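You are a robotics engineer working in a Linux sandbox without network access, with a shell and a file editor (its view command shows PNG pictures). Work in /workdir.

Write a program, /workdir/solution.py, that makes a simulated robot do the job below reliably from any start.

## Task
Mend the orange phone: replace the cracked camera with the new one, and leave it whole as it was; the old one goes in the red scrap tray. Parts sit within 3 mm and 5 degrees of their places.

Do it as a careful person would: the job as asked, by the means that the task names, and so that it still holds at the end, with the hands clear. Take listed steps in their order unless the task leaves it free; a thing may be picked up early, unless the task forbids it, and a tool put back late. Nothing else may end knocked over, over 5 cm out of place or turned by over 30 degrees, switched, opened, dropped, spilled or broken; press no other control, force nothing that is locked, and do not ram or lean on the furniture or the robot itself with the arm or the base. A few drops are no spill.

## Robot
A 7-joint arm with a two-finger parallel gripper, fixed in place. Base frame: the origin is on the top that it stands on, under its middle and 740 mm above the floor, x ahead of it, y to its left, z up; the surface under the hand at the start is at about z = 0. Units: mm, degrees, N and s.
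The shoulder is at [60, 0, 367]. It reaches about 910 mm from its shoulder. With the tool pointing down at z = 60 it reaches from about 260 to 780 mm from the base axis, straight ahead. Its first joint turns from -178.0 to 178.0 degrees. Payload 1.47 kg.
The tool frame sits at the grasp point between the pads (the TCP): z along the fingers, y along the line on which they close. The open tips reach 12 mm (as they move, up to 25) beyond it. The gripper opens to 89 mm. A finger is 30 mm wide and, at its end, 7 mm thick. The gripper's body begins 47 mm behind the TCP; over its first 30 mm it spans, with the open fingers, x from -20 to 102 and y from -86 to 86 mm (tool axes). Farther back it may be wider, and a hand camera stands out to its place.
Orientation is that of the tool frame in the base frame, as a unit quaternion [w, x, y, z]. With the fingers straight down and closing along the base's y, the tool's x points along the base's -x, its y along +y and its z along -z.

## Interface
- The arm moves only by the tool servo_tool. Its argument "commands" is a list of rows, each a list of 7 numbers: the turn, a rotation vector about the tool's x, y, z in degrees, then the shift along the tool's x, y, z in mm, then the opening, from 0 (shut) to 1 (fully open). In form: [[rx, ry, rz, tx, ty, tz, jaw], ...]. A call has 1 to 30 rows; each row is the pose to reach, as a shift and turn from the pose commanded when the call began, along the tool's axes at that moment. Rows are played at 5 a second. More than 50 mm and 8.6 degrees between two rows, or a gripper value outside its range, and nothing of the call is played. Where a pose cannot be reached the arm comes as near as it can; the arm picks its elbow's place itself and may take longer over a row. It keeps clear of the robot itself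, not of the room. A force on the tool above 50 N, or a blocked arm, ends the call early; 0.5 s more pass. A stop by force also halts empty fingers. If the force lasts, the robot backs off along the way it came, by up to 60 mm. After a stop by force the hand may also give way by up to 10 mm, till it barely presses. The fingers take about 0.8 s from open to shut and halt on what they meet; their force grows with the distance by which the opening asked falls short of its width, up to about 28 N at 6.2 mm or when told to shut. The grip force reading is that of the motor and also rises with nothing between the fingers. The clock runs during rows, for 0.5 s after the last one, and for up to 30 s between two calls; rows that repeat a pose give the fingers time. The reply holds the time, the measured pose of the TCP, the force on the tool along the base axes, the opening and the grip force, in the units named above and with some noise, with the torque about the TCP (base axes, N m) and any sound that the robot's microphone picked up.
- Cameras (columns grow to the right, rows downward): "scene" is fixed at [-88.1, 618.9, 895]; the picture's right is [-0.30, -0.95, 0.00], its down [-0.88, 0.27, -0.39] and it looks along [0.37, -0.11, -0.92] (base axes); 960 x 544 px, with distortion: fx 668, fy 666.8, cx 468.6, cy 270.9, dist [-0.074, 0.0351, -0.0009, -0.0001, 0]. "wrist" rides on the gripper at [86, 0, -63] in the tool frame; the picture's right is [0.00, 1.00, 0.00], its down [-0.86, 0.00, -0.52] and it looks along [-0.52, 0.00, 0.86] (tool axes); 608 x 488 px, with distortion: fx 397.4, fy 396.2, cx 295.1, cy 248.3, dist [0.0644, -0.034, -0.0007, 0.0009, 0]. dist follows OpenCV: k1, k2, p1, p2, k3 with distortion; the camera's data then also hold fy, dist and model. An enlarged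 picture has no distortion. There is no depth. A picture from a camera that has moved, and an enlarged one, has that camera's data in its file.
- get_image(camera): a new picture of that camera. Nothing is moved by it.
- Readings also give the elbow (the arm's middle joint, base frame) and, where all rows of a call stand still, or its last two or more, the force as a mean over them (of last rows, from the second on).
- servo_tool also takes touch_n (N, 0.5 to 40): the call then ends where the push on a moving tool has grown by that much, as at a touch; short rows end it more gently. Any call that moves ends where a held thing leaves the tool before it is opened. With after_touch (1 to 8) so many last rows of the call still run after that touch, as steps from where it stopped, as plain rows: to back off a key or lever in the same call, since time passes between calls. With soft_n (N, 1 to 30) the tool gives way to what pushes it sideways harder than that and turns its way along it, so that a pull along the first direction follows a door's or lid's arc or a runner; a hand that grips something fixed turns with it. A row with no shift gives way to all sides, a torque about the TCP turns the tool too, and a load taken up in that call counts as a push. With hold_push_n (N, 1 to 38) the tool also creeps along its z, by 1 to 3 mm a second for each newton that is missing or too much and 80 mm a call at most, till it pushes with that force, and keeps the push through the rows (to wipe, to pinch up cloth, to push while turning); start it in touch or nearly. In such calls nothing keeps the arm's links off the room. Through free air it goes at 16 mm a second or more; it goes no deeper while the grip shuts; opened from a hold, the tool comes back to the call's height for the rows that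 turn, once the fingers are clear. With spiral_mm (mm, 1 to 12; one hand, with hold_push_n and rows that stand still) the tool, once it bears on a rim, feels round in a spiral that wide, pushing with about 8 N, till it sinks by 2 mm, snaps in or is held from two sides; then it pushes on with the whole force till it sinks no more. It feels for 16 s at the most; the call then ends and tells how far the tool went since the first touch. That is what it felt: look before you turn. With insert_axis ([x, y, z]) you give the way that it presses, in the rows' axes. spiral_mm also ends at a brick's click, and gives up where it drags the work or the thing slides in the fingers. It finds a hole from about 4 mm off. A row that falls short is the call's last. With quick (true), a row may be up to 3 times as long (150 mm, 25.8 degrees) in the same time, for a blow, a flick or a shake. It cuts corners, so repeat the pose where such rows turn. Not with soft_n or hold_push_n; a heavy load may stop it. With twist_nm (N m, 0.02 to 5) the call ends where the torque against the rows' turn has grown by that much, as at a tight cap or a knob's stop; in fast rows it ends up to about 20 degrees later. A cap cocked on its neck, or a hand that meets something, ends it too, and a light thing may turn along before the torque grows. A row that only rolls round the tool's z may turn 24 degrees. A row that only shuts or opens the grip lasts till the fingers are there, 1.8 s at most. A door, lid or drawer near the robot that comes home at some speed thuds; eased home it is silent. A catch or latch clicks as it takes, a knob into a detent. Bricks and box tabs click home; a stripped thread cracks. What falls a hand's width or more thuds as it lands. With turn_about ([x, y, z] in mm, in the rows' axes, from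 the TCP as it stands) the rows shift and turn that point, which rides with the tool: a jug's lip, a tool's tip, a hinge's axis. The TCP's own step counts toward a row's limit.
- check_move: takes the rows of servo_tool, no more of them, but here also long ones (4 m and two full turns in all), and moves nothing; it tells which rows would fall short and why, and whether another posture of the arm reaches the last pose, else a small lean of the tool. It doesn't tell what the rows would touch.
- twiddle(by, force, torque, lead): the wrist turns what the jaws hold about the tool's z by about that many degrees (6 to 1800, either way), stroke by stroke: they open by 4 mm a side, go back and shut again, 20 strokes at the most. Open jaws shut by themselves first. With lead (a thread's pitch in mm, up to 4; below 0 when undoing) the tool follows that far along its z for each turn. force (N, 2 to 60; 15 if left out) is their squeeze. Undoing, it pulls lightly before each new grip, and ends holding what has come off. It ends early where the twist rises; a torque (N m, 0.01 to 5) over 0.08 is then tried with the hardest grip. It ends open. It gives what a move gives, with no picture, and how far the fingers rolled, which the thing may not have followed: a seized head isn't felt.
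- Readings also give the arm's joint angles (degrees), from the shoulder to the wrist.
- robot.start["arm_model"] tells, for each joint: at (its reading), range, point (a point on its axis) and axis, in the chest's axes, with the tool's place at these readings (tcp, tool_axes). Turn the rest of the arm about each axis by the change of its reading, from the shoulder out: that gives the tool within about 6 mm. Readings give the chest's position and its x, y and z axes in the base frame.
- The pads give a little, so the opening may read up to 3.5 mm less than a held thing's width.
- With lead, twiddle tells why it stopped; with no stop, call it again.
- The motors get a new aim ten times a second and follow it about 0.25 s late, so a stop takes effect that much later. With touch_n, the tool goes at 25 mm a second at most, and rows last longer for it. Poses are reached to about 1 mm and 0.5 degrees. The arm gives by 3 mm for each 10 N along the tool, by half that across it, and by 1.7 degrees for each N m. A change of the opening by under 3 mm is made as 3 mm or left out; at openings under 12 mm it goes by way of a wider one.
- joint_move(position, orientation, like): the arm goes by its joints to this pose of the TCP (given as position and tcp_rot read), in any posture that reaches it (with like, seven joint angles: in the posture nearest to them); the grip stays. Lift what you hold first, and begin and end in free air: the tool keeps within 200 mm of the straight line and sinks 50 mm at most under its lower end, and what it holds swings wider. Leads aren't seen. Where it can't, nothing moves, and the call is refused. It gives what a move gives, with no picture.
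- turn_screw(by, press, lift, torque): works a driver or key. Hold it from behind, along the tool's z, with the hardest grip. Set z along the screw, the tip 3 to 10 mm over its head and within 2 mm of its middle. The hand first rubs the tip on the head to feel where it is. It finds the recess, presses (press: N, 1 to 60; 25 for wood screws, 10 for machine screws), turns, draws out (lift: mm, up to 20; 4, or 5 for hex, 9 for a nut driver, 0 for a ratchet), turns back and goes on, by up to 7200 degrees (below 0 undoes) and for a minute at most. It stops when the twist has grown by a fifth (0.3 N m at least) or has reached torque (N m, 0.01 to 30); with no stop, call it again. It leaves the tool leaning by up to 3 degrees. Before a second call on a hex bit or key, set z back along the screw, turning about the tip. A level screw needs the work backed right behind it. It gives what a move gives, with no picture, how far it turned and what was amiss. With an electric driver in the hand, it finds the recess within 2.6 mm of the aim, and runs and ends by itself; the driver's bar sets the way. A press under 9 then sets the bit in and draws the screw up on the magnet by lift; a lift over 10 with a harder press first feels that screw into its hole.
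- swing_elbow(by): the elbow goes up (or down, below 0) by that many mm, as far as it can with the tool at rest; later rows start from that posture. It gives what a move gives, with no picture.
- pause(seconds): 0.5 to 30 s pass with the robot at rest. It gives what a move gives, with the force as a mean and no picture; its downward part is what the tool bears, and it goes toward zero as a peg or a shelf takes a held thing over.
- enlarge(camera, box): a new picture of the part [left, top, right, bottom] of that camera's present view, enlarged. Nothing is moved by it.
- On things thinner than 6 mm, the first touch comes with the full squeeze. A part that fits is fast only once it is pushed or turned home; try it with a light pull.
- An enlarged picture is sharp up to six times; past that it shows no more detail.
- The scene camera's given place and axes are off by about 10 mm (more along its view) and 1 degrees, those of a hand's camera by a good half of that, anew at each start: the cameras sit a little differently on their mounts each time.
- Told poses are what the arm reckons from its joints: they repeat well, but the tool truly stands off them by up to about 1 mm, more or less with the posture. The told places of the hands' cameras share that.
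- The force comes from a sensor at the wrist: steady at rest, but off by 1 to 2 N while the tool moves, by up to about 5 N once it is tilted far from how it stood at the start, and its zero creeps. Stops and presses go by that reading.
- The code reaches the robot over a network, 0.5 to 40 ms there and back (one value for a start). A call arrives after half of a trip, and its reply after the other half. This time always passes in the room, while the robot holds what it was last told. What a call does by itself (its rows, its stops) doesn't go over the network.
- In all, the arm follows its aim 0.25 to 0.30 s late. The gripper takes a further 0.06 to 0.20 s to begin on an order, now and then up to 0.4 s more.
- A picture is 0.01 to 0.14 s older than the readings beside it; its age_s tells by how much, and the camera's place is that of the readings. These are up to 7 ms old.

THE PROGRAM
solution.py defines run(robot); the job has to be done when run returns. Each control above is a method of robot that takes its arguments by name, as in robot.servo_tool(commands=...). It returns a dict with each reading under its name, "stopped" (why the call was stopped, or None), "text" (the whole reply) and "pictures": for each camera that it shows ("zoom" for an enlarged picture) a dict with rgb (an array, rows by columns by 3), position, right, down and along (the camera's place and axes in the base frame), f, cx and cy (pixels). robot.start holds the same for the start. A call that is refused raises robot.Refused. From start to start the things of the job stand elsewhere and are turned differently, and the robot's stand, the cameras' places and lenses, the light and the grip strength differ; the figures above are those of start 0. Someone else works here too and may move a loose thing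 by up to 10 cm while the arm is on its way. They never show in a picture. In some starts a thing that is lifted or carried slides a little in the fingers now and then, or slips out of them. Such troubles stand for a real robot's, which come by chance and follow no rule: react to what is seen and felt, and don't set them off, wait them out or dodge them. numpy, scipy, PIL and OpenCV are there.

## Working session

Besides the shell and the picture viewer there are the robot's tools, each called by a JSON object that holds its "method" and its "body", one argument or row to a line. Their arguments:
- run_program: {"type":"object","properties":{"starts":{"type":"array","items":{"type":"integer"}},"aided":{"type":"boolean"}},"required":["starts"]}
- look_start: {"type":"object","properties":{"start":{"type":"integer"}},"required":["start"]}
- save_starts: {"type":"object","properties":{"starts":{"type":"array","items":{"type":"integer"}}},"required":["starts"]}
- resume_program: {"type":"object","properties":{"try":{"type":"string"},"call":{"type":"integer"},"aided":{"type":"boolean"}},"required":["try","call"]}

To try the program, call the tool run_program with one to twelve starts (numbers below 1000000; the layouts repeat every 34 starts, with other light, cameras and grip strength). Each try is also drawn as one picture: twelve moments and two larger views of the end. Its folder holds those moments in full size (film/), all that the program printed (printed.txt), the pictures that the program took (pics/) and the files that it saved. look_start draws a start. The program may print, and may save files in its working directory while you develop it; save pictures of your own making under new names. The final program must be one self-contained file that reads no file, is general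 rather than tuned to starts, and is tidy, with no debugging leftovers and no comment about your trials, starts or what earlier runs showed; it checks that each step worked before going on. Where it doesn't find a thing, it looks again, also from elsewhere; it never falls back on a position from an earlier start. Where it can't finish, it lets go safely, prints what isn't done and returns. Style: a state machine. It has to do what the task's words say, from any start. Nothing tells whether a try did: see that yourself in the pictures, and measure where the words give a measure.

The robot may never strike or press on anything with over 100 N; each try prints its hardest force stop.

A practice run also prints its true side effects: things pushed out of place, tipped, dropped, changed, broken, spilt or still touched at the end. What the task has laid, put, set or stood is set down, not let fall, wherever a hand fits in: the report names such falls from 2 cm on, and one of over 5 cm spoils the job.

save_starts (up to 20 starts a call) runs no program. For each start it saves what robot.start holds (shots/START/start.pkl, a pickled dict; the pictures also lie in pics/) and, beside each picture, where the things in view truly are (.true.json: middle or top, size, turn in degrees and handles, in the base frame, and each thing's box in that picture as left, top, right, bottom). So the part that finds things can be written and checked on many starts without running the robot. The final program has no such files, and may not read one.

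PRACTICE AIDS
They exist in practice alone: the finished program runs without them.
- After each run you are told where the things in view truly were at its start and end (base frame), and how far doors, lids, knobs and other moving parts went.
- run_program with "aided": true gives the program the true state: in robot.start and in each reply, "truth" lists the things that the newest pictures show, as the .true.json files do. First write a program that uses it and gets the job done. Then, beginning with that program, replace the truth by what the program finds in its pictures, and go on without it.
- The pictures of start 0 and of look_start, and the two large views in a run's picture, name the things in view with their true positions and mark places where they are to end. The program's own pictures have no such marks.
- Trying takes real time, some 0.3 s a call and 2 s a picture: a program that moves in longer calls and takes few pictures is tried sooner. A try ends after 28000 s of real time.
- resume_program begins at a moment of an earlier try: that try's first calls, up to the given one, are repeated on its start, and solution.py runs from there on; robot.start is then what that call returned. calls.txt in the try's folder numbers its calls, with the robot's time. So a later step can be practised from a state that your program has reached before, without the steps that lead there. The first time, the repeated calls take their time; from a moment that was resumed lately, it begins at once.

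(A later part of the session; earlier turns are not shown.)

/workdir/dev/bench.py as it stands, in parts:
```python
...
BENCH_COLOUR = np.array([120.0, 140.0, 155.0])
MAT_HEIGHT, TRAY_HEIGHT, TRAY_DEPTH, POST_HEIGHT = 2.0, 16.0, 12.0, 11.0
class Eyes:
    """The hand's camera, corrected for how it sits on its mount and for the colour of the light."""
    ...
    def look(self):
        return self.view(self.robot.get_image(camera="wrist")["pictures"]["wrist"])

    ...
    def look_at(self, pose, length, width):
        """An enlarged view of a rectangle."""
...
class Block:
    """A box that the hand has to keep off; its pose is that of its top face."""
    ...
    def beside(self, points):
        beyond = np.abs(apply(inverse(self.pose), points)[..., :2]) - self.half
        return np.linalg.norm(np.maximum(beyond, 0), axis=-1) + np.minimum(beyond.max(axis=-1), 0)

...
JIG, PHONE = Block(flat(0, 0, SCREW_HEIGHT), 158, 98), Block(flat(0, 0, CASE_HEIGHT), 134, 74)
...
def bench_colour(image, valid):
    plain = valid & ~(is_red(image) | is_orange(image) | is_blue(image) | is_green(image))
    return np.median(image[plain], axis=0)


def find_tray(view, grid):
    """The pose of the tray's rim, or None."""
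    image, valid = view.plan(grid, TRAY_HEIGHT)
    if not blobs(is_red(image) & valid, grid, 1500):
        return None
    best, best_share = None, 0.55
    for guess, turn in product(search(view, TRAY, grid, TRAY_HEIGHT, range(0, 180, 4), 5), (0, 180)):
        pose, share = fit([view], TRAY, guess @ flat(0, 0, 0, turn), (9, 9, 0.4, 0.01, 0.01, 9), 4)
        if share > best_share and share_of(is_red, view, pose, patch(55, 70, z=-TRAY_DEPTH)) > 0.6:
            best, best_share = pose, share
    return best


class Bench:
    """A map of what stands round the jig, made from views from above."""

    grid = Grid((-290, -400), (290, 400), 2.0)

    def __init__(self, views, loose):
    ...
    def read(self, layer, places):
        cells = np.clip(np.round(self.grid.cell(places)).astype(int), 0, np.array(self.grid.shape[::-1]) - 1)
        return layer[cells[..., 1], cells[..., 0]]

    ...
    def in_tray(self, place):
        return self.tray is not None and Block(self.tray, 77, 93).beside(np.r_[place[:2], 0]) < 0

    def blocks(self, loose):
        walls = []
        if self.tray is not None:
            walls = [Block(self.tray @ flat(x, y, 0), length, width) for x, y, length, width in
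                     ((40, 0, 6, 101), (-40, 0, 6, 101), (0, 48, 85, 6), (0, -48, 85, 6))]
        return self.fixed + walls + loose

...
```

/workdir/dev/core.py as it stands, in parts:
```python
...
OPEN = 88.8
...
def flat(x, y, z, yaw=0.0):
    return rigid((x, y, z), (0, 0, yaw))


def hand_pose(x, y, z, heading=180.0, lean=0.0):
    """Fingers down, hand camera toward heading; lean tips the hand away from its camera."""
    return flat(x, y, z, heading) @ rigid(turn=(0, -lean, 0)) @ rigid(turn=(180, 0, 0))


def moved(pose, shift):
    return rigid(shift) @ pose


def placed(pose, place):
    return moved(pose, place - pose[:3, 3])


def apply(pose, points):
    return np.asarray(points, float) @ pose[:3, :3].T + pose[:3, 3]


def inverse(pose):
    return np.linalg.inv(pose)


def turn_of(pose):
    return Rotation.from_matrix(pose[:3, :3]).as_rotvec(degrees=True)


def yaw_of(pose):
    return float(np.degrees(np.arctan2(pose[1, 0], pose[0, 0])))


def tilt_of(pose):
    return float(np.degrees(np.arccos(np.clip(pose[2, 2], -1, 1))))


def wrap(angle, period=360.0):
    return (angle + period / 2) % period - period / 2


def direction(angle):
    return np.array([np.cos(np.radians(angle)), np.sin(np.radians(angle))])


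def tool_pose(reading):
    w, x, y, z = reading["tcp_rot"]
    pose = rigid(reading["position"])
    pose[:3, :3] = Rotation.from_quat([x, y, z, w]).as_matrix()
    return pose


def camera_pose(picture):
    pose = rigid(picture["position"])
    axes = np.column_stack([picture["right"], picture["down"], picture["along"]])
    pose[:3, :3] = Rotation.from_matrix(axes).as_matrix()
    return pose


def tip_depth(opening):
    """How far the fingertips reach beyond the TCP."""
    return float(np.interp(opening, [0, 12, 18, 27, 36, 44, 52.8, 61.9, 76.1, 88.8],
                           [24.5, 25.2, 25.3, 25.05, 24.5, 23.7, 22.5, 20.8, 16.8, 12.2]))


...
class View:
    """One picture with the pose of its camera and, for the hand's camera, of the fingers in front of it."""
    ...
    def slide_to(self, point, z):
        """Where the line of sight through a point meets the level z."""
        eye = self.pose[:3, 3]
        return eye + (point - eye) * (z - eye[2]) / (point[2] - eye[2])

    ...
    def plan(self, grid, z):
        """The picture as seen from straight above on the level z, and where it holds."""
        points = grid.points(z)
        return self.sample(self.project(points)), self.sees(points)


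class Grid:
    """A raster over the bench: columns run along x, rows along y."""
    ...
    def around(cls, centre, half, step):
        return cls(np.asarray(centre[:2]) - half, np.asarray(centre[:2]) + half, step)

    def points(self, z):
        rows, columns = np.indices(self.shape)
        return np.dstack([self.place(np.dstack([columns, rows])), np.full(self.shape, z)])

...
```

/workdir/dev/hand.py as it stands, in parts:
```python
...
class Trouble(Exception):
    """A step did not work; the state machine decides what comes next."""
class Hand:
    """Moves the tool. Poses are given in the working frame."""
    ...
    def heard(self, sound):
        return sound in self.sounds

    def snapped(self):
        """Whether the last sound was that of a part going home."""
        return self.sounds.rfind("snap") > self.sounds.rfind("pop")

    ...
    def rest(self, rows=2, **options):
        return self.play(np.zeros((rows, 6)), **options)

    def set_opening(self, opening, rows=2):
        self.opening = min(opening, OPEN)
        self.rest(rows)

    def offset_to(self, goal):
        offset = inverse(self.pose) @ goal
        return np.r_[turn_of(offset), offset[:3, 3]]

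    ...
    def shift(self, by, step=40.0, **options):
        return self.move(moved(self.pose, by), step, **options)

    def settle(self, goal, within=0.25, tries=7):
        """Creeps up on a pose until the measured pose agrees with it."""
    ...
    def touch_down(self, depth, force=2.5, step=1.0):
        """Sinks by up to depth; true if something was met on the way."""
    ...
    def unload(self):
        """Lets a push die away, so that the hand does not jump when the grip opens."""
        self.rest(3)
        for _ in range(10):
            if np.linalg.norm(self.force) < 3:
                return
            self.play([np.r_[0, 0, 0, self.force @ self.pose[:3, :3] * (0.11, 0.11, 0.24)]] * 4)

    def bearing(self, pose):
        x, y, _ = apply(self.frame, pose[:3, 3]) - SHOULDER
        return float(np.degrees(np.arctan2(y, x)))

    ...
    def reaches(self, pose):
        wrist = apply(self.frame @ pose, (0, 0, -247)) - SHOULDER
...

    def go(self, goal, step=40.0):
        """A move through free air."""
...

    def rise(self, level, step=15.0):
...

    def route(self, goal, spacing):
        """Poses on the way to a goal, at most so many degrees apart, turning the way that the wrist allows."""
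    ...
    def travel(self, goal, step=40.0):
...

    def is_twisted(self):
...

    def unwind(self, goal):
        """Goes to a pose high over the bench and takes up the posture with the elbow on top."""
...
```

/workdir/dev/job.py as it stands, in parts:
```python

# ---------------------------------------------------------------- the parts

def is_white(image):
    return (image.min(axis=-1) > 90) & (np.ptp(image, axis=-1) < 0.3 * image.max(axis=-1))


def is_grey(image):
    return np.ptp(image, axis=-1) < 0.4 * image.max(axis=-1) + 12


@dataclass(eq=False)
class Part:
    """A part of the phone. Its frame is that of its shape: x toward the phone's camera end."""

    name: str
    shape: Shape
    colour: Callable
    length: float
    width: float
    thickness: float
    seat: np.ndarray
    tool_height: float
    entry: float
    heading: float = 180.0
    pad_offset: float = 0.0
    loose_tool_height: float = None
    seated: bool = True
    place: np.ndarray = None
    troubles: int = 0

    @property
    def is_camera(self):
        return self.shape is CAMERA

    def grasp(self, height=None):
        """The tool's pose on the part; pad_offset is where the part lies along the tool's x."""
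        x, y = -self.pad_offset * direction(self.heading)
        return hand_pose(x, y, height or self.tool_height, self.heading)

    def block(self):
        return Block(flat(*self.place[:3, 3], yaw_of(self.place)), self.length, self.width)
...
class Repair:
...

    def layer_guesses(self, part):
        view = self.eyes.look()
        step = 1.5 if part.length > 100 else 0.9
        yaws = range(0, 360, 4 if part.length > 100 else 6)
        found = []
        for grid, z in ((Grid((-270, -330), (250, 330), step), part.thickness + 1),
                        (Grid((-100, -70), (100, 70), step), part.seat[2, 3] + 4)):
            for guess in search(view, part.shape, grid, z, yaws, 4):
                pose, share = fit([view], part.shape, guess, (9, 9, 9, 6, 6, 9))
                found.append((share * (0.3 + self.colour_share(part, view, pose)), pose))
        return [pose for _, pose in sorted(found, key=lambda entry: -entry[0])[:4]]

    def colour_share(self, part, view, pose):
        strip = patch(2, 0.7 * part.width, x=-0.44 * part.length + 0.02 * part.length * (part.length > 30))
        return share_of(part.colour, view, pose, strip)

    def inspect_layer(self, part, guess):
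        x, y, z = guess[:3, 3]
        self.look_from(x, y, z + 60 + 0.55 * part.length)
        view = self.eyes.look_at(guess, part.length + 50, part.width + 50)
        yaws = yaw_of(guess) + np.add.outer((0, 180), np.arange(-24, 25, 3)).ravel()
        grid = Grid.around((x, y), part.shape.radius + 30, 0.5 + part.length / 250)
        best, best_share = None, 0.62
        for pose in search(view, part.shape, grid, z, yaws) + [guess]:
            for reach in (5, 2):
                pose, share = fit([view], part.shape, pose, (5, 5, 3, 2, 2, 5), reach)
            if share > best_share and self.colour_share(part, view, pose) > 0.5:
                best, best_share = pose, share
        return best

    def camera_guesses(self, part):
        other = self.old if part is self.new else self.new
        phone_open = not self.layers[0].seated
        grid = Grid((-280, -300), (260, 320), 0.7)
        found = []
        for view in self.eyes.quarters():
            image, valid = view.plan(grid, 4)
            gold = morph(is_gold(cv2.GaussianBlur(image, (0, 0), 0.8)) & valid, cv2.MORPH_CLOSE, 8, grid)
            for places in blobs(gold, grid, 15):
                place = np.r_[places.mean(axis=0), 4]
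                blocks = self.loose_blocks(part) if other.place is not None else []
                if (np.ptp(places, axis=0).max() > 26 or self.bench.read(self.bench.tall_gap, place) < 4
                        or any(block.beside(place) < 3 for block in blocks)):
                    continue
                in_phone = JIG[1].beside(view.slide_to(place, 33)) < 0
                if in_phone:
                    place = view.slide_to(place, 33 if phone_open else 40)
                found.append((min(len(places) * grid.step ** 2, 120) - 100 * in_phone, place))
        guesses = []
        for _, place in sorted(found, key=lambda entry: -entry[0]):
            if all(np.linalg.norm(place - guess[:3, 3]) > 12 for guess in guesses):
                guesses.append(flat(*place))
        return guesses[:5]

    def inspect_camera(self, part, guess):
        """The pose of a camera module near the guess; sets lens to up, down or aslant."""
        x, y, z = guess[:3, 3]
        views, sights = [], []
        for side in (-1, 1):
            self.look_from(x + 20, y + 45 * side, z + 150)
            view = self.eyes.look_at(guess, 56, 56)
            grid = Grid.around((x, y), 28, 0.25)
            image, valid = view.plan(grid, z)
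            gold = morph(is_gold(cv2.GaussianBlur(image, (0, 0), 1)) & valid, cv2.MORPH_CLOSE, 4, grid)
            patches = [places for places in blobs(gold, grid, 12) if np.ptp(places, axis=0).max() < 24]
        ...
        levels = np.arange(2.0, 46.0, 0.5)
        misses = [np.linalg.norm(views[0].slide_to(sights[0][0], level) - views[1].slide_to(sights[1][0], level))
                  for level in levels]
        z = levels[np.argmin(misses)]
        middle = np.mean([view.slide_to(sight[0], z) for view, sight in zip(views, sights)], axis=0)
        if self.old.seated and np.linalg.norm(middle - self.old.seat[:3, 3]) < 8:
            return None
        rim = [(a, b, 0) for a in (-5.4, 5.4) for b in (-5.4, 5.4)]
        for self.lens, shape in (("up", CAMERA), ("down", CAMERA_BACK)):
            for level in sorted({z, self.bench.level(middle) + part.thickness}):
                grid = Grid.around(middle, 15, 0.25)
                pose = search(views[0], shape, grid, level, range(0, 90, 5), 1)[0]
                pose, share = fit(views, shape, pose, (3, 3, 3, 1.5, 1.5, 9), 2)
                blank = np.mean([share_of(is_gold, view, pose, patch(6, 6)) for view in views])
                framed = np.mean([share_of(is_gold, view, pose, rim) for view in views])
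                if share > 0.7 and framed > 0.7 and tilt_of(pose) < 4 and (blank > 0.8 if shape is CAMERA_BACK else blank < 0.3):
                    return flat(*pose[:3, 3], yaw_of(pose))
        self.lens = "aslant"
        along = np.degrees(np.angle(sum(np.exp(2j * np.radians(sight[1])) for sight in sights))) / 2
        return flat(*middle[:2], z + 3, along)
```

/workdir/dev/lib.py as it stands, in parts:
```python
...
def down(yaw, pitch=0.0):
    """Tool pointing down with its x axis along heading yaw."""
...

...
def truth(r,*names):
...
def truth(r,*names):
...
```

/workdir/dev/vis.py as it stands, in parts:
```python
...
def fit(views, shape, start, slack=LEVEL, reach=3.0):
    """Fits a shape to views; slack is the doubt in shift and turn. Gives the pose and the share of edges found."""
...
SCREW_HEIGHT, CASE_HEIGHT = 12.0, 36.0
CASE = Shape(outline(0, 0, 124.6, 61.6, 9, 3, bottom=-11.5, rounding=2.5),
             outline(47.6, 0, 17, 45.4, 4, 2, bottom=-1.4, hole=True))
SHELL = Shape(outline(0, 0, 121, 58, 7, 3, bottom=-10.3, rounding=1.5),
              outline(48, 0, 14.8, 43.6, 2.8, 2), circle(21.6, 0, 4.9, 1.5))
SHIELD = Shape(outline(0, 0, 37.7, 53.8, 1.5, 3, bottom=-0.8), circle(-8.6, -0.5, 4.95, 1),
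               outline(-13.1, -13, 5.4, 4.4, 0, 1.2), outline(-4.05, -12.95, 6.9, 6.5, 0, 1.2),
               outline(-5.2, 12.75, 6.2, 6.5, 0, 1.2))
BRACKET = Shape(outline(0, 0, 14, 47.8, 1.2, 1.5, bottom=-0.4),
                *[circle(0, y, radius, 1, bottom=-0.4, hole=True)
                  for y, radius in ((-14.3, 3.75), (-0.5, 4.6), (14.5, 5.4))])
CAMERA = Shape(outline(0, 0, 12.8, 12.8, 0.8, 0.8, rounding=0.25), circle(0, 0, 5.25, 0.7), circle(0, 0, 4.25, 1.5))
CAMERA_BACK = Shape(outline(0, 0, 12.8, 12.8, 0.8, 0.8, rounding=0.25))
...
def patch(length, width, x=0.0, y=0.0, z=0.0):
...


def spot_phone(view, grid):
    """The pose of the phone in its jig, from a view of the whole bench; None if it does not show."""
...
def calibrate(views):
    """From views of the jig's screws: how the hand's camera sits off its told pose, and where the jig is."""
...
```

```bash
cd /workdir && cp dev/job.py dev/job_old.py && python3 - <<'E'
old=open('dev/job_old.py').read()
head='''

# ---------------------------------------------------------------- the parts

def is_white(image):
    return (image.min(axis=-1) > 90) & (np.ptp(image, axis=-1) < 0.3 * image.max(axis=-1))


def is_grey(image):
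    return np.ptp(image, axis=-1) < 0.4 * image.max(axis=-1) + 12


@dataclass(eq=False)
class Part:
    """A part of the phone. Its frame is that of its shape, with x toward the phone's camera end."""

    name: str
    shape: Shape
    colour: Callable
    length: float
    width: float
    thickness: float
    seat: np.ndarray
    tool_height: float          # of the TCP over the part's top
    entry: float                # how far above its seat the part is still free
    slack: tuple                # how it may have shifted and turned in the fingers
    heading: float = 180.0
    pad_offset: float = 0.0     # where the part lies along the tool's x
    play: float = 9.0           # how much wider than the part the fingers open
    loose_tool_height: float = None
    attitude: str = "up"        # for a camera also down, leaning or standing
    seated: bool = True
    place: np.ndarray = None
    attempts: int = 0

    @property
    def is_camera(self):
        return self.shape is CAMERA

    @property
    def is_flat(self):
        return self.attitude in ("up", "down")

    @property
    def face(self):
        return CAMERA_BACK if self.attitude == "down" else self.shape

    def grasp(self, turn=0.0, offset=None):
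        """The tool's pose on the part."""
        x, y = -(self.pad_offset if offset is None else offset) * direction(self.heading + turn)
        height = self.tool_height if self.seated or self.loose_tool_height is None else self.loose_tool_height
        return hand_pose(x, y, height, self.heading + turn)

    def corners(self):
        return np.array(list(product((-0.5, 0.5), (-0.5, 0.5), (0, -1)))) * (self.length, self.width, self.thickness)

    def block(self):
        return Block(flat(*self.place[:3, 3], yaw_of(self.place)), self.length, self.width)


def camera_part(name, seated):
    return Part(name, CAMERA, is_gold, 12.8, 12.8, 4.4, flat(48, 15, 30.7), 22.3, 6, (1, 3, 0.3, 1, 0.01, 2),
                heading=90, pad_offset=-6, play=5, seated=seated)


def phone_layers():
    """What covers the camera, from the outside in."""
    return [
        Part("bumper case", CASE, is_orange, 124.6, 61.6, 11.0, flat(0, 0, CASE_HEIGHT), 11.7, 13,
             (4, 1, 2, 0.01, 2, 2), loose_tool_height=15.5),
        Part("rear shell", SHELL, is_white, 121, 58, 9.9, flat(0, 0, 34.1), 14.3, 13, (4, 1, 2, 0.01, 2, 2)),
        Part("top shield", SHIELD, is_grey, 37.7, 54, 8.6, flat(36.7, 0, 33.0), 17.5, 11, (4, 1, 1.5, 0.01, 2, 2)),
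        Part("lens bracket", BRACKET, is_grey, 14, 48, 5.6, flat(48, 0, 32.2), 19.5, 8, (3, 1, 0.7, 0.01, 1.5, 2)),
    ]


# ---------------------------------------------------------------- the job

BATTERY_HEIGHT, CARRY_HEIGHT, TRAVEL_HEIGHT, SAFE_HEIGHT = 30.5, 41.0, 90.0, 370.0
TIP_GAP = 1.4           # between the fingertips and what a camera lies on
SEAT_GAP = 2.6          # a part that rests higher than this over its seat has caught on a rim
FLIP_OFFSET = -11.0     # a camera that is to be tipped over is held at the fingers' corner
MOST_ATTEMPTS = 14


class Repair:
    """The state machine. Each state is a method that returns the next one, or None at the end."""

    def __init__(self, robot):
        self.robot = robot
        self.hand = Hand(robot)
        self.eyes = Eyes(self.hand)
        self.bench = None
        self.layers = phone_layers()
        self.old, self.new = camera_part("cracked camera", True), camera_part("new camera", False)
        self.part = self.new    # the part being worked on
        self.hold = None        # its pose in the tool frame while it is gripped
        self.measured = self.new_ready = self.scrapped = False
        self.setups = 0
        self.trouble = None

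    def run(self):
        state = self.find_phone
        while state is not None:
            try:
                state = state()
            except (Trouble, self.robot.Refused) as trouble:
                self.trouble = trouble
                state = self.recover

    # ------------------------------------------------------------ states: getting one's bearings

    def find_phone(self):
        hand = self.hand
        self.setups += 1
        if self.setups > 4:
            return self.give_up
        hand.frame = np.eye(4)
        hand.rise(SAFE_HEIGHT, 40)
        room = Grid((-900, -900), (900, 900), 3.0)
        for swing in (0, 35, -70, -35, 140):
            if swing:
                hand.travel(flat(0, 0, 0, swing) @ hand.pose)
            picture = self.robot.get_image(camera="scene")["pictures"]["scene"]
            phone = spot_phone(View(picture, camera_pose(picture)), room)
            if phone is None:
                phone = spot_phone(self.eyes.look(), room)
            if phone is not None:
                hand.frame = flat(*phone[:2, 3], 0, yaw_of(phone))
                return self.measure_jig
        raise Trouble("the phone does not show")

    def measure_jig(self):
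        hand, eyes = self.hand, self.eyes
        hand.unwind(hand_pose(-60, -20, SAFE_HEIGHT))
        grid = Grid.around((-40, 0), 170, 2.0)
        eyes.gains = eyes.gains * BENCH_COLOUR / bench_colour(*eyes.look().plan(grid, 0))
        phone = spot_phone(eyes.look(), grid)
        if phone is None:
            raise Trouble("the phone is not where it seemed to be")
        hand.frame = hand.frame @ flat(*phone[:2, 3], 0, yaw_of(phone))
        views = []
        for stop in ((0, 60, 160), (0, -60, 160), (5, 0, 125), (0, 0, 130, 135), (0, 0, 130, 90), (0, 0, 140, 50)):
            hand.travel(hand_pose(*stop))
            hand.rest(1)
            views.append(eyes.look())
        error, jig, share = calibrate(views)
        if share < 0.5:
            raise Trouble("the jig's screws could not be measured")
        eyes.error, hand.frame = eyes.error @ error, hand.frame @ jig
        self.measured = True
        return self.choose_step

    # ------------------------------------------------------------ states: what comes next

    def choose_step(self):
        self.part, state = self.next_step()
        self.part.attempts += 1
        if self.part.attempts > MOST_ATTEMPTS:
            return self.give_up
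        self.survey()
        return state

    def next_step(self):
        if not self.new_ready:
            return self.new, self.check_new_camera
        if self.old.seated:
            for part in self.layers + [self.old]:
                if part.seated:
                    return part, self.pull_off
                if self.lies_on_jig(part):
                    return part, self.fetch
        if not self.scrapped:
            return self.old, self.fetch
        for part in [self.new] + self.layers[::-1]:
            if not part.seated:
                return part, self.fetch
        return self.layers[0], self.final_check

    def deliver(self):
        """Where the part in the hand goes."""
        part = self.part
        if part is self.old:
            return self.scrap if self.bench.tray is not None else self.lay_aside
        if part.attitude == "down" and abs(self.hold[0, 3] - FLIP_OFFSET) < 3:
            return self.stand_on_edge
        return self.seat if self.scrapped and self.is_held_square() else self.lay_aside

    def recover(self):
        """Sets down what the hand still holds and takes the hand up."""
        hand = self.hand
        hand.unload()
        if self.hold is not None:
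            if self.holding() and not self.part.seated:
                try:
                    self.lay_aside()
                except (Trouble, self.robot.Refused):
                    if self.holding():
                        hand.touch_down(hand.height, 3, 2)
            if self.hold is not None:
                self.release()
        hand.shift((0, 0, max(TRAVEL_HEIGHT - hand.height, 10)), 15)
        return self.choose_step if self.measured else self.find_phone

    def give_up(self):
        missing = [] if self.scrapped else ["the cracked camera is not in the scrap tray"]
        missing += [f"the {part.name} is not fitted" for part in [self.new] + self.layers[::-1] if not part.seated]
        print(f"Not done: {'; '.join(missing) or 'the last check'}. The last trouble: {self.trouble}.")
        self.hand.shift((0, 0, max(200 - self.hand.height, 0)))
        return None

    # ------------------------------------------------------------ states: taking a part

    def check_new_camera(self):
        self.locate()
        self.new_ready = self.new.attitude == "up"
        return self.choose_step if self.new_ready else self.pick_up

    def pull_off(self):
        part, hand = self.part, self.hand
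        self.grip(part.seat, part.grasp(), part.width + part.play)
        self.measure_hold(part.slack[:3] + (0.01, 0.01, 2))
        part.seat = hand.pose @ self.hold
        hand.sounds = ""
        hand.shift((0, 0, CARRY_HEIGHT + part.thickness - part.seat[2, 3]), 2)
        part.seated = not (self.holding() or hand.heard("pop"))
        if not self.holding():
            raise Trouble(f"the {part.name} slipped")
        return self.deliver

    def fetch(self):
        self.locate()
        if self.part is self.old and self.bench.in_tray(self.old.place[:3, 3]):
            self.scrapped = True
            return self.choose_step
        return self.pick_up

    def pick_up(self):
        part = self.part
        opening = part.width + (part.play + 1.5 if part.is_flat else 11)
        self.grip(part.place, self.plan_grasp(opening), opening)
        self.hand.shift((0, 0, 8), 2)
        if not self.holding():
            raise Trouble(f"the {part.name} slipped")
        return self.deliver

    # ------------------------------------------------------------ states: putting a part somewhere

    def lay_aside(self):
        part = self.part
        if part.attitude == "standing":
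            stances = [(0, 55), (30, 55), (-30, 55)]
        else:
            heading = yaw_of(flat(0, 0, 0) @ inverse(self.hold)) if not part.is_camera else part.heading
            stances = [(heading, 0), (heading + 180, 0)]
        spots = self.free_spots()
        goal = self.first_clear((self.resting_pose(spot, *stance) for stance in stances for spot in spots), 6)
        if goal is None:
            raise Trouble(f"there is no room for the {part.name}")
        self.set_down(goal)
        return self.choose_step

    def scrap(self):
        tray = self.bench.tray
        spots = apply(tray, [(x, y, -TRAY_DEPTH) for x, y in ((-8, 0), (-8, 15), (-8, -15), (8, 0))])
        outward = self.hand.bearing(tray) - yaw_of(self.hand.frame)
        stances = [(heading, 0) for heading in (90, 135, 180, 45)] + [(outward, lean) for lean in (12, 22, 32, 42)]
        goal = self.first_clear((self.resting_pose(spot, *stance) for stance in stances for spot in spots), 5)
        if goal is None:
            raise Trouble("the scrap tray is out of reach")
        self.carry_over(goal)
        seen = find_tray(self.eyes.look(), Grid.around(tray[:2, 3], 130, 1.5))
        if seen is None:
            raise Trouble("the scrap tray has moved")
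        if np.linalg.norm(seen[:2, 3] - tray[:2, 3]) > 8:
            self.bench.tray = seen
            return self.scrap
        self.set_down(goal)
        return self.choose_step

    def stand_on_edge(self):
        """The first half of turning the camera over, on top of the phone, where the hand can lie almost level."""
        part, hand = self.part, self.hand
        poses = (self.resting_pose((x, 0, self.phone_top()), heading, lean)
                 for heading in (0, -20, 15) for lean in (80, 76) for x in (-20, -5))
        goal = self.first_clear(poses, 2, past_phone=True)
        if goal is None:
            raise Trouble("there is no room to turn the new camera over")
        self.set_down(goal)
        part.attitude = "standing"
        hand.rise(TRAVEL_HEIGHT + 30)
        hand.go(hand_pose(*hand.pose[:3, 3], yaw_of(goal)))
        self.straighten()
        self.grip(part.place, part.grasp(offset=FLIP_OFFSET), part.width + 8)
        return self.lay_aside

    def seat(self):
        part, hand = self.part, self.hand
        self.carry_over(part.seat @ inverse(self.hold))
        if hand.width < part.width - 4:
            hand.go(moved(part.seat @ inverse(self.hold), (0, 0, part.entry)), 2)
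            hand.rest(4)
        self.measure_hold(part.slack)
        if not self.is_held_square():
            return self.lay_aside
        home = part.seat @ inverse(self.hold)
        hand.settle(moved(home, (0, 0, part.entry)))
        hand.sounds = ""
        hand.touch_down(part.entry + 2)
        if hand.height > home[2, 3] + SEAT_GAP and self.holding():
            hand.rest(3, hold_push_n=6, spiral_mm=3)
            hand.unload()
        if hand.height > home[2, 3] + SEAT_GAP or not self.holding():
            raise Trouble(f"the {part.name} does not go in")
        self.press()
        self.release()
        return self.check_seat if hand.snapped() else self.press_from_above

    def press_from_above(self):
        part, hand = self.part, self.hand
        hand.set_opening(0)
        hand.go(part.seat @ hand_pose(0, 0, tip_depth(0) + 8, part.heading), 10)
        if hand.touch_down(8 + 2) and hand.height < part.seat[2, 3] + tip_depth(0) + SEAT_GAP + 1:
            self.press()
        hand.shift((0, 0, 20), 5)
        return self.check_seat

    def check_seat(self):
        part = self.part
        self.hand.opening = min(part.width + 30, OPEN)
        self.approach(moved(part.seat @ part.grasp(), (0, 0, 35)))
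        pose, share = self.refit(part.seat, part.slack)
        part.seated = share > 0.5 and self.is_at_seat(pose)
        if not part.seated:
            part.place = pose
            raise Trouble(f"the {part.name} does not sit right")
        return self.choose_step

    def final_check(self):
        case = self.layers[0]
        self.part = self.old
        self.locate()
        self.scrapped = self.bench.in_tray(self.old.place[:3, 3])
        self.part = case
        self.look_from(0, 0, 160)
        pose, share = self.refit(case.seat, case.slack)
        if share < 0.5 or not self.is_at_seat(pose):
            raise Trouble(f"the {case.name} does not sit right")
        return None if self.scrapped else self.choose_step

    # ------------------------------------------------------------ handling a part

    def holding(self):
        return self.hand.opening == 0 and 3.5 < self.hand.width < max(self.part.width + 3, 19)

    def is_held_square(self):
        """Whether the part lies in the fingers so that they fit into the phone with it."""
        part = self.part
        off = inverse(part.grasp()) @ inverse(self.hold)
        return (part.attitude == "up" and abs(off[0, 3]) < (3 if part.is_camera else 6) and abs(off[2, 3]) < 5
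                and np.linalg.norm(turn_of(off)) < 6)

    def is_at_seat(self, pose):
        return np.linalg.norm(apply(pose, self.part.corners()) - apply(self.part.seat, self.part.corners()),
                              axis=1).max() < 2.5

    def refit(self, guess, slack, reach=4.0):
        """Takes a close look at the part; gives its pose and the share of its edges that were found."""
        part = self.part
        self.hand.rest(1)
        view = self.eyes.look_at(guess, part.length + 24, part.width + 24)
        best, best_share = guess, 0.0
        for slide in (0, -4, 4, -8, 8):
            pose, share = fit([view], part.face, moved(guess, slide * view.tool[:3, 0]), slack, reach)
            if share > best_share:
                best, best_share = pose, share
            if share > 0.75:
                break
        return best, best_share

    def measure_hold(self, slack):
        pose, share = self.refit(self.hand.pose @ self.hold, slack)
        if share < 0.5 or not self.holding():
            raise Trouble(f"the {self.part.name} does not show in the fingers")
        self.hold = inverse(self.hand.pose) @ pose

    def grip(self, place, grasp, opening):
        part, hand = self.part, self.hand
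        hand.opening = opening
        self.approach(moved(place @ grasp, (0, 0, 22)))
        if part.is_flat:
            place, share = self.refit(place, (4, 4, 0.01, 0.01, 0.01, 4))
            if share < 0.5:
                raise Trouble(f"the {part.name} is not where it was")
        goal = place @ grasp
        lift = part.thickness + 3 if part.is_flat else 15
        hand.settle(moved(goal, (0, 0, lift)), 0.4)
        if hand.touch_down(lift + 5 * part.is_camera, 3):
            if hand.height > goal[2, 3] + 3:
                raise Trouble(f"a finger met something beside the {part.name}")
            goal[2, 3] = hand.height + TIP_GAP
            if part.is_camera:
                place = goal @ inverse(grasp)
        hand.settle(goal, 0.4)
        hand.set_opening(0, 4)
        self.hold = inverse(hand.pose) @ place
        if not self.holding():
            raise Trouble(f"the fingers missed the {part.name}")

    def press(self):
        for force in (8, 14, 20, 26, 32, 38):
            if self.hand.snapped():
                break
            self.hand.rest(5, hold_push_n=force, soft_n=2)
        self.hand.unload()

    def release(self):
        part, hand = self.part, self.hand
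        pose = hand.pose @ self.hold
        middle = apply(pose, part.corners()).mean(axis=0)
        top = min(pose[2, 3], self.support(middle) + part.thickness)
        part.place, self.hold = flat(*middle[:2], top, yaw_of(pose)), None
        hand.set_opening(max(hand.width, part.width) + part.play, 3)
        hand.shift((0, 0, 20), 5)

    def resting_pose(self, spot, heading, lean):
        """The tool's pose with the part over a spot and the lowest point of both at the spot's level."""
        pose = hand_pose(0, 0, 0, heading, lean)
        corners = apply(pose @ self.hold, self.part.corners())
        tips = apply(pose, [(x, 0, tip_depth(self.hand.width)) for x in (-15, 15)])
        return moved(pose, np.subtract(spot, (*corners.mean(axis=0)[:2], min(corners[:, 2].min(), tips[:, 2].min()))))

    def carry_over(self, goal):
        """Carries the part, just high enough to clear the phone, until it is above a pose."""
        heading = yaw_of(goal)
        level = self.resting_pose((0, 0, CARRY_HEIGHT), heading, 0)[2, 3]
        leaning = tilt_of(goal) < 172
        above = placed(goal, (*goal[:2, 3], max(level + 5 * leaning, goal[2, 3] + 10)))
        self.approach(hand_pose(*above[:3, 3], heading) if leaning else above, level, 20)
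        if leaning:
            self.hand.go(above, 10)
        if not self.holding():
            raise Trouble(f"the {self.part.name} was lost on the way")

    def set_down(self, goal):
        hand = self.hand
        if np.linalg.norm(hand.pose[:2, 3] - goal[:2, 3]) > 3 or np.linalg.norm(hand.offset_to(goal)[:3]) > 3:
            self.carry_over(goal)
        met = hand.touch_down(hand.height - goal[2, 3] - 6, 6, 3) or hand.touch_down(11, 3)
        if not (met and self.holding()):
            raise Trouble(f"the {self.part.name} did not come to rest")
        if hand.height > goal[2, 3] + 4.5:
            self.bench.fixed.append(Block(flat(*goal[:2, 3], TRAY_HEIGHT), self.part.length, self.part.width))
            raise Trouble(f"something lies under the {self.part.name}")
        self.release()

    # ------------------------------------------------------------ finding room

    def phone_top(self):
        return max([BATTERY_HEIGHT] + [part.seat[2, 3] for part in self.layers[:2] if part.seated])

    def support(self, place):
        if Block(PHONE.pose, 121, 58).beside(place) < 0:
            return self.phone_top()
        return SCREW_HEIGHT if JIG.beside(place) < 0 else self.bench.level(place)

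    def lies_on_jig(self, part):
        return part.place is None or JIG.beside(apply(part.place, patch(part.length, part.width))).min() < 0

    def loose_blocks(self):
        return [part.block() for part in self.layers + [self.old, self.new]
                if part is not self.part and not part.seated and part.place is not None]

    def clearance(self, poses, opening, past_phone=False):
        return self.bench.clearance(poses, opening, self.loose_blocks() + ([] if past_phone else [PHONE]))

    def first_clear(self, poses, room, past_phone=False):
        opening = max(self.hand.width, self.part.width) + self.part.play
        for pose in poses:
            if self.hand.reaches(pose) and self.clearance([pose], opening, past_phone)[0] > room:
                return pose
        return None

    def free_spots(self):
        """Places where the part would lie level with room round it, the best first."""
        part, bench = self.part, self.bench
        spots = Grid((-220, -230), (110, 260), 5.0).points(0).reshape(-1, 3)
        under = spots[:, None] + patch(part.length, part.width)
        margin = 26 if part.is_camera else 11
        on_mat = bench.read(bench.mat_room, under).min(axis=1) > margin
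        on_table = bench.read(bench.table_room, under).min(axis=1) > margin
        free = bench.read(bench.free_room, spots[:, None] + patch(30, part.width + 24)).min(axis=1) > 5
        for block in bench.blocks(self.loose_blocks()):
            free &= block.beside(under).min(axis=1) > (26 if block.half.max() < 7 else margin + 4)
        spots[:, 2] = MAT_HEIGHT * on_mat
        cost = np.linalg.norm(spots - (-10, 0, 0), axis=1) + 150 * on_table
        return [spots[k] for k in np.argsort(cost) if free[k] and (on_mat[k] or on_table[k])]

    def plan_grasp(self, opening):
        """The tool's pose on a loose part that is nearest to the wanted one and leaves the fingers room."""
        part = self.part
        wanted = FLIP_OFFSET if part.attitude in ("down", "standing") else part.pad_offset
        turns = (0, 90, 180, 270) if part.is_camera and part.is_flat else (0, 180)
        spread = 6 + 0.4 * part.length
        options = list(product(turns, [wanted, *np.linspace(-spread - 2, spread + 2, 13)]))
        poses = [part.place @ part.grasp(*option) for option in options]
        room = self.clearance(poses, opening, past_phone=PHONE.beside(part.place[:3, 3]) < 0)
        costs = [abs(offset - wanted) / 3 + abs(wrap(yaw_of(pose) - part.heading)) / 200 + 2 * max(4 - gap, 0)
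                 + 2 * (turn != 0 and not part.is_camera) if self.hand.reaches(pose) and gap > 0 else np.inf
                 for (turn, offset), pose, gap in zip(options, poses, room)]
        if min(costs) == np.inf:
            raise Trouble(f"the fingers have no room round the {part.name}")
        turn, offset = options[int(np.argmin(costs))]
        if part.is_camera:
            part.place, turn = part.place @ flat(0, 0, 0, turn), 0
        return part.grasp(turn, offset)

    def approach(self, goal, level=TRAVEL_HEIGHT, step=40.0):
        """Goes to a pose by way of a level; a turn that has no room on the way is made over the jig."""
        hand = self.hand
        above = moved(goal, (0, 0, max(level - goal[2, 3], 0)))
        if np.linalg.norm(hand.pose[:2, 3] - goal[:2, 3]) > 8 or np.linalg.norm(hand.offset_to(goal)[:3]) > 8:
            hand.rise(level, step / 3)
            if self.bench is not None and self.bench.clearance(hand.route(above, 15), hand.opening, []).min() < 3:
                for pose in (hand.pose, above):
                    hand.travel(placed(pose, (-40, 0, pose[2, 3])), step)
            hand.travel(above, step)
        if np.linalg.norm(hand.offset_to(goal)) > 2:
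            hand.go(goal, step / 3)

    def straighten(self):
        if self.hand.is_twisted():
            self.hand.rise(SAFE_HEIGHT - 100, 40)
            self.hand.unwind(hand_pose(-60, -20, SAFE_HEIGHT, 135))

    def overview(self, side):
        self.hand.rise(TRAVEL_HEIGHT)
        self.hand.opening = OPEN
        if abs(wrap(yaw_of(self.hand.pose) - 180)) > 30 or tilt_of(self.hand.pose) < 145:
            self.approach(hand_pose(-30, 0, 200, yaw_of(self.hand.pose)))
            self.straighten()
        self.approach(hand_pose(-20, 85 * side, 340, lean=25))

    def survey(self):
        views = []
        for side in (-1, 1):
            self.overview(side)
            views.append(self.eyes.look())
        self.bench = Bench(views, self.loose_blocks() + [PHONE])

    # ------------------------------------------------------------ finding a loose part

    def look_from(self, x, y, z):
        """Takes the open hand to a place near this one from which it can look down."""
        offsets = sorted(product(range(-160, 161, 20), repeat=2), key=lambda offset: np.hypot(*offset))
        for pose in (hand_pose(x + dx, y + dy, z) for dx, dy in offsets):
            if self.hand.reaches(pose) and self.bench.clearance([pose], OPEN, [])[0] > 8:
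                self.hand.opening = OPEN
                self.approach(pose)
                self.hand.rest(1)
                return
        raise Trouble(f"the {self.part.name} lies out of sight")

    def locate(self):
        """Finds the loose part: where it was last seen, else all over the bench."""
        part = self.part
        inspect = self.inspect_camera if part.is_camera else self.inspect_layer
        guess, part.place = part.place, None
        if guess is not None:
            part.place = inspect(guess)
        for side in (1, -1):
            if part.place is None:
                self.overview(side)
                guesses = self.camera_guesses() if part.is_camera else self.layer_guesses()
                part.place = next((pose for pose in map(inspect, guesses) if pose is not None), None)
        if part.place is None:
            raise Trouble(f"the {part.name} does not show")

'''
tail=old[old.index('    def layer_guesses(self, part):'):]
tail=tail.replace('''    def layer_guesses(self, part):
        view = self.eyes.look()''','''    def layer_guesses(self):
        part, view = self.part, self.eyes.look()''')
tail=tail.replace("self.colour_share(part, view, pose)","self.colour_share(view, pose)")
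tail=tail.replace('''    def colour_share(self, part, view, pose):
''','''    def colour_share(self, view, pose):
        part = self.part
''')
tail=tail.replace('''    def inspect_layer(self, part, guess):
        x, y, z = guess[:3, 3]''','''    def inspect_layer(self, guess):
        part = self.part
        x, y, z = guess[:3, 3]''')
tail=tail.replace('''                best, best_share = pose, share
        return best

    def camera_guesses(self, part):
        other = self.old if part is self.new else self.new
        phone_open = not self.layers[0].seated
''','''                best, best_share = pose, share
        if best is not None and not self.lies_on_jig_at(best) and tilt_of(best) < 4:
            level = self.bench.level(best[:3, 3]) + part.thickness
            if abs(level - best[2, 3]) < 4:
                best = flat(*view.slide_to(best[:3, 3], level), yaw_of(best))
        return best

    def camera_guesses(self):
''').replace("not self.lies_on_jig_at(best) and ","")
tail=tail.replace('''                blocks = self.loose_blocks(part) if other.place is not None else []
''','').replace("for block in blocks)","for block in self.loose_blocks())")
tail=tail.replace("JIG[1]","PHONE").replace("33 if phone_open else 40","self.phone_top() + 3")
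tail=tail.replace('''    def inspect_camera(self, part, guess):
        """The pose of a camera module near the guess; sets lens to up, down or aslant."""
''','''    def inspect_camera(self, guess):
        """The pose of a camera module near the guess; notes its attitude."""
        part = self.part
''')
tail=tail.replace("for self.lens, shape in","for part.attitude, shape in")
tail=tail.replace("sorted({z, self.bench.level(middle) + part.thickness})","(self.support(middle) + part.thickness, z)")
a=tail.index('        self.lens = "aslant"')
tail=tail[:a]+'''        propped = any(block.beside(middle) < 10 for block in self.bench.blocks(self.loose_blocks()))
        part.attitude = "leaning" if propped else "standing"
        along = np.degrees(np.angle(sum(np.exp(2j * np.radians(sight[1])) for sight in sights))) / 2
        floor = self.bench.level(middle) if z < SCREW_HEIGHT + 2 else self.support(middle)
        return flat(*middle[:2], floor + part.thickness, along)


def run(robot):
    Repair(robot).run()
'''
open('dev/job.py','w').write(head+tail)
E
cat > dev/build.sh <<'E'
#!/bin/bash
cd /workdir
cat dev/core.py dev/vis.py dev/hand.py dev/bench.py dev/job.py > dev/clean.py
if [ "$1" = debug ]; then cat dev/clean.py dev/debug.py > solution.py; else cp dev/clean.py solution.py; fi
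python3 -m py_compile solution.py && python3 -m pyflakes dev/clean.py 2>/dev/null; wc -l solution.py
E
chmod +x dev/build.sh
cat > dev/debug.py <<'E'


# ======== DEBUG
import time as _time, traceback as _tb
np.set_printoptions(suppress=True, linewidth=170, precision=1)
_LOG = []
def _log(*a):
    _LOG.append(' '.join(map(str, a)))
    open('log.txt', 'w').write('\n'.join(_LOG) + '\n')
def _six(T):
    return None if T is None else np.r_[T[:3, 3], turn_of(T)]
class _Robot:
    def __init__(s, r):
        s.r, s.start, s.Refused, s.n, s.truth, s.brief = r, r.start, r.Refused, 0, {}, []
    def __getattr__(s, name):
        f = getattr(s.r, name)
        def call(**kw):
            s.n += 1
            out = f(**kw)
            for t in out.get('truth') or []: s.truth[t['name']] = (s.n, t)
            if name == 'servo_tool':
                opts = {k: v for k, v in kw.items() if k != 'commands'}
                if opts or out['stopped'] or out.get('heard'):
                    P = inverse(s.rep.hand.frame) @ tool_pose(out)
                    _log('     #', s.n, opts, P[:3, 3], 'F', np.array(out.get('mean force', out['contact_force'])), 'w', out['width'], out.get('heard', ''), (out['stopped'] or '')[:110])
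            return out
        return call
def _truth(rep):
    n, t = rep.robot.truth.get(rep.part.name, (0, None))
    if t is None or n < rep.robot.n - 1: return ''
    return f"truth {apply(inverse(rep.hand.frame), t['centre'])} top {t['foot_top_z'][1]} yaw {wrap(t['yaw'] + 90 - yaw_of(rep.hand.frame)):.1f} tilt {t['tilt']}"
def _wrap(name, show):
    f = getattr(Repair, name)
    def g(self, *a, **k):
        out = f(self, *a, **k)
        _log('   ', name, self.robot.n, show(self, out, a))
        return out
    setattr(Repair, name, g)
_wrap('refit', lambda s, o, a: f"{_six(o[0])} share {o[1]:.2f} moved {_six(inverse(a[0]) @ o[0])} {_truth(s)}")
_wrap('inspect_camera', lambda s, o, a: f"{_six(a[0])[:3]} -> {_six(o)} {s.part.attitude} {_truth(s)}")
_wrap('inspect_layer', lambda s, o, a: f"{_six(a[0])} -> {_six(o)} {_truth(s)}")
_wrap('survey', lambda s, o, a: f"tray {_six(s.bench.tray)}")
_wrap('grip', lambda s, o, a: f"tool {s.hand.pose[:3, 3]} head {yaw_of(s.hand.pose):.0f} w {s.hand.width} hold {s.hold[:3, 3]}")
_wrap('release', lambda s, o, a: f"{_six(s.part.place)}")
def run(robot):
    r = _Robot(robot); rep = r.rep = Repair(r); state = rep.find_phone; t0 = _time.time(); troubles = 0
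    while state is not None:
        name = state.__name__
        if name not in ('choose_step', 'deliver'): _log(name, rep.part.name, 'call', r.n, 't', rep.hand.reading.get('time_s'))
        try:
            state = state()
        except (Trouble, robot.Refused) as trouble:
            rep.trouble = trouble; state = rep.recover; troubles += 1
            _log('!!', r.n, trouble); print(r.n, name, str(trouble)[:130])
            if troubles >= MAX_TROUBLES: print('debug stop'); break
        except Exception:
            _log(_tb.format_exc()); print(_tb.format_exc()[-900:]); break
    print('calls', r.n, 't', rep.hand.reading.get('time_s'), 'real', round(_time.time() - t0))
MAX_TROUBLES = 3
E
dev/build.sh debug
```

```text
1481 solution.py
```

{"method": "run_program", "body": {
  "starts": [1],
  "aided": true
}}

```text
start 1: the program ran to its end; ended at 464 s after 349 calls; force stops 0; side effects: none; picture: runs/031_start1/film.png
truly, at the start (base frame, mm): opened chassis middle [520.0, -220.0, 23.0], turned -180.0 degrees; rear shell middle [520.0, -220.0, 30.0], turned -180.0 degrees; new camera middle [495.0, -96.0, 2.0], turned 107.0 degrees; bumper case middle [520.0, -220.0, 31.0], turned -180.0 degrees; red scrap tray top [626.0, -317.0, 4.0], turned -126.0 degrees
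truly, at the end (base frame, mm): opened chassis middle [520.0, -220.0, 23.0], turned 180.0 degrees; customer board middle [520.0, -257.0, 26.0], turned 180.0 degrees; lower board middle [520.0, -172.0, 26.0], turned 180.0 degrees; fitted battery middle [520.0, -209.0, 28.0], turned 180.0 degrees; lens bracket middle [520.0, -269.0, 30.0], turned -180.0 degrees; top shield middle [520.0, -257.0, 29.0], turned -180.0 degrees; speaker box middle [520.0, -172.0, 29.0], turned 180.0 degrees; rear shell middle [315.0, -209.0, 7.0], turned 180.0 degrees; new camera middle [535.0, -269.0, 29.0], turned 91.0 degrees; second camera middle [519.0, -269.0, 29.0], turned 180.0 degrees; third camera middle [506.0, -269.0, 29.0], turned 180.0 degrees; sim reader middle [508.0, -246.0, 29.0], turned 180.0 degrees; bumper case middle [400.0, -211.0, 8.0], turned 180.0 degrees; cracked camera middle [621.0, -312.0, 6.0], turned 180.0 degrees; red scrap tray top [626.0, -317.0, 4.0], turned -126.0 degrees; round cell middle [130.0, -185.0, 35.0], turned 180.0 degrees
331 pick_up the fingers have no room round the rear shell
340 pick_up the fingers have no room round the rear shell
349 pick_up the fingers have no room round the rear shell
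debug stop
calls 349 t 463.9 real 332
```

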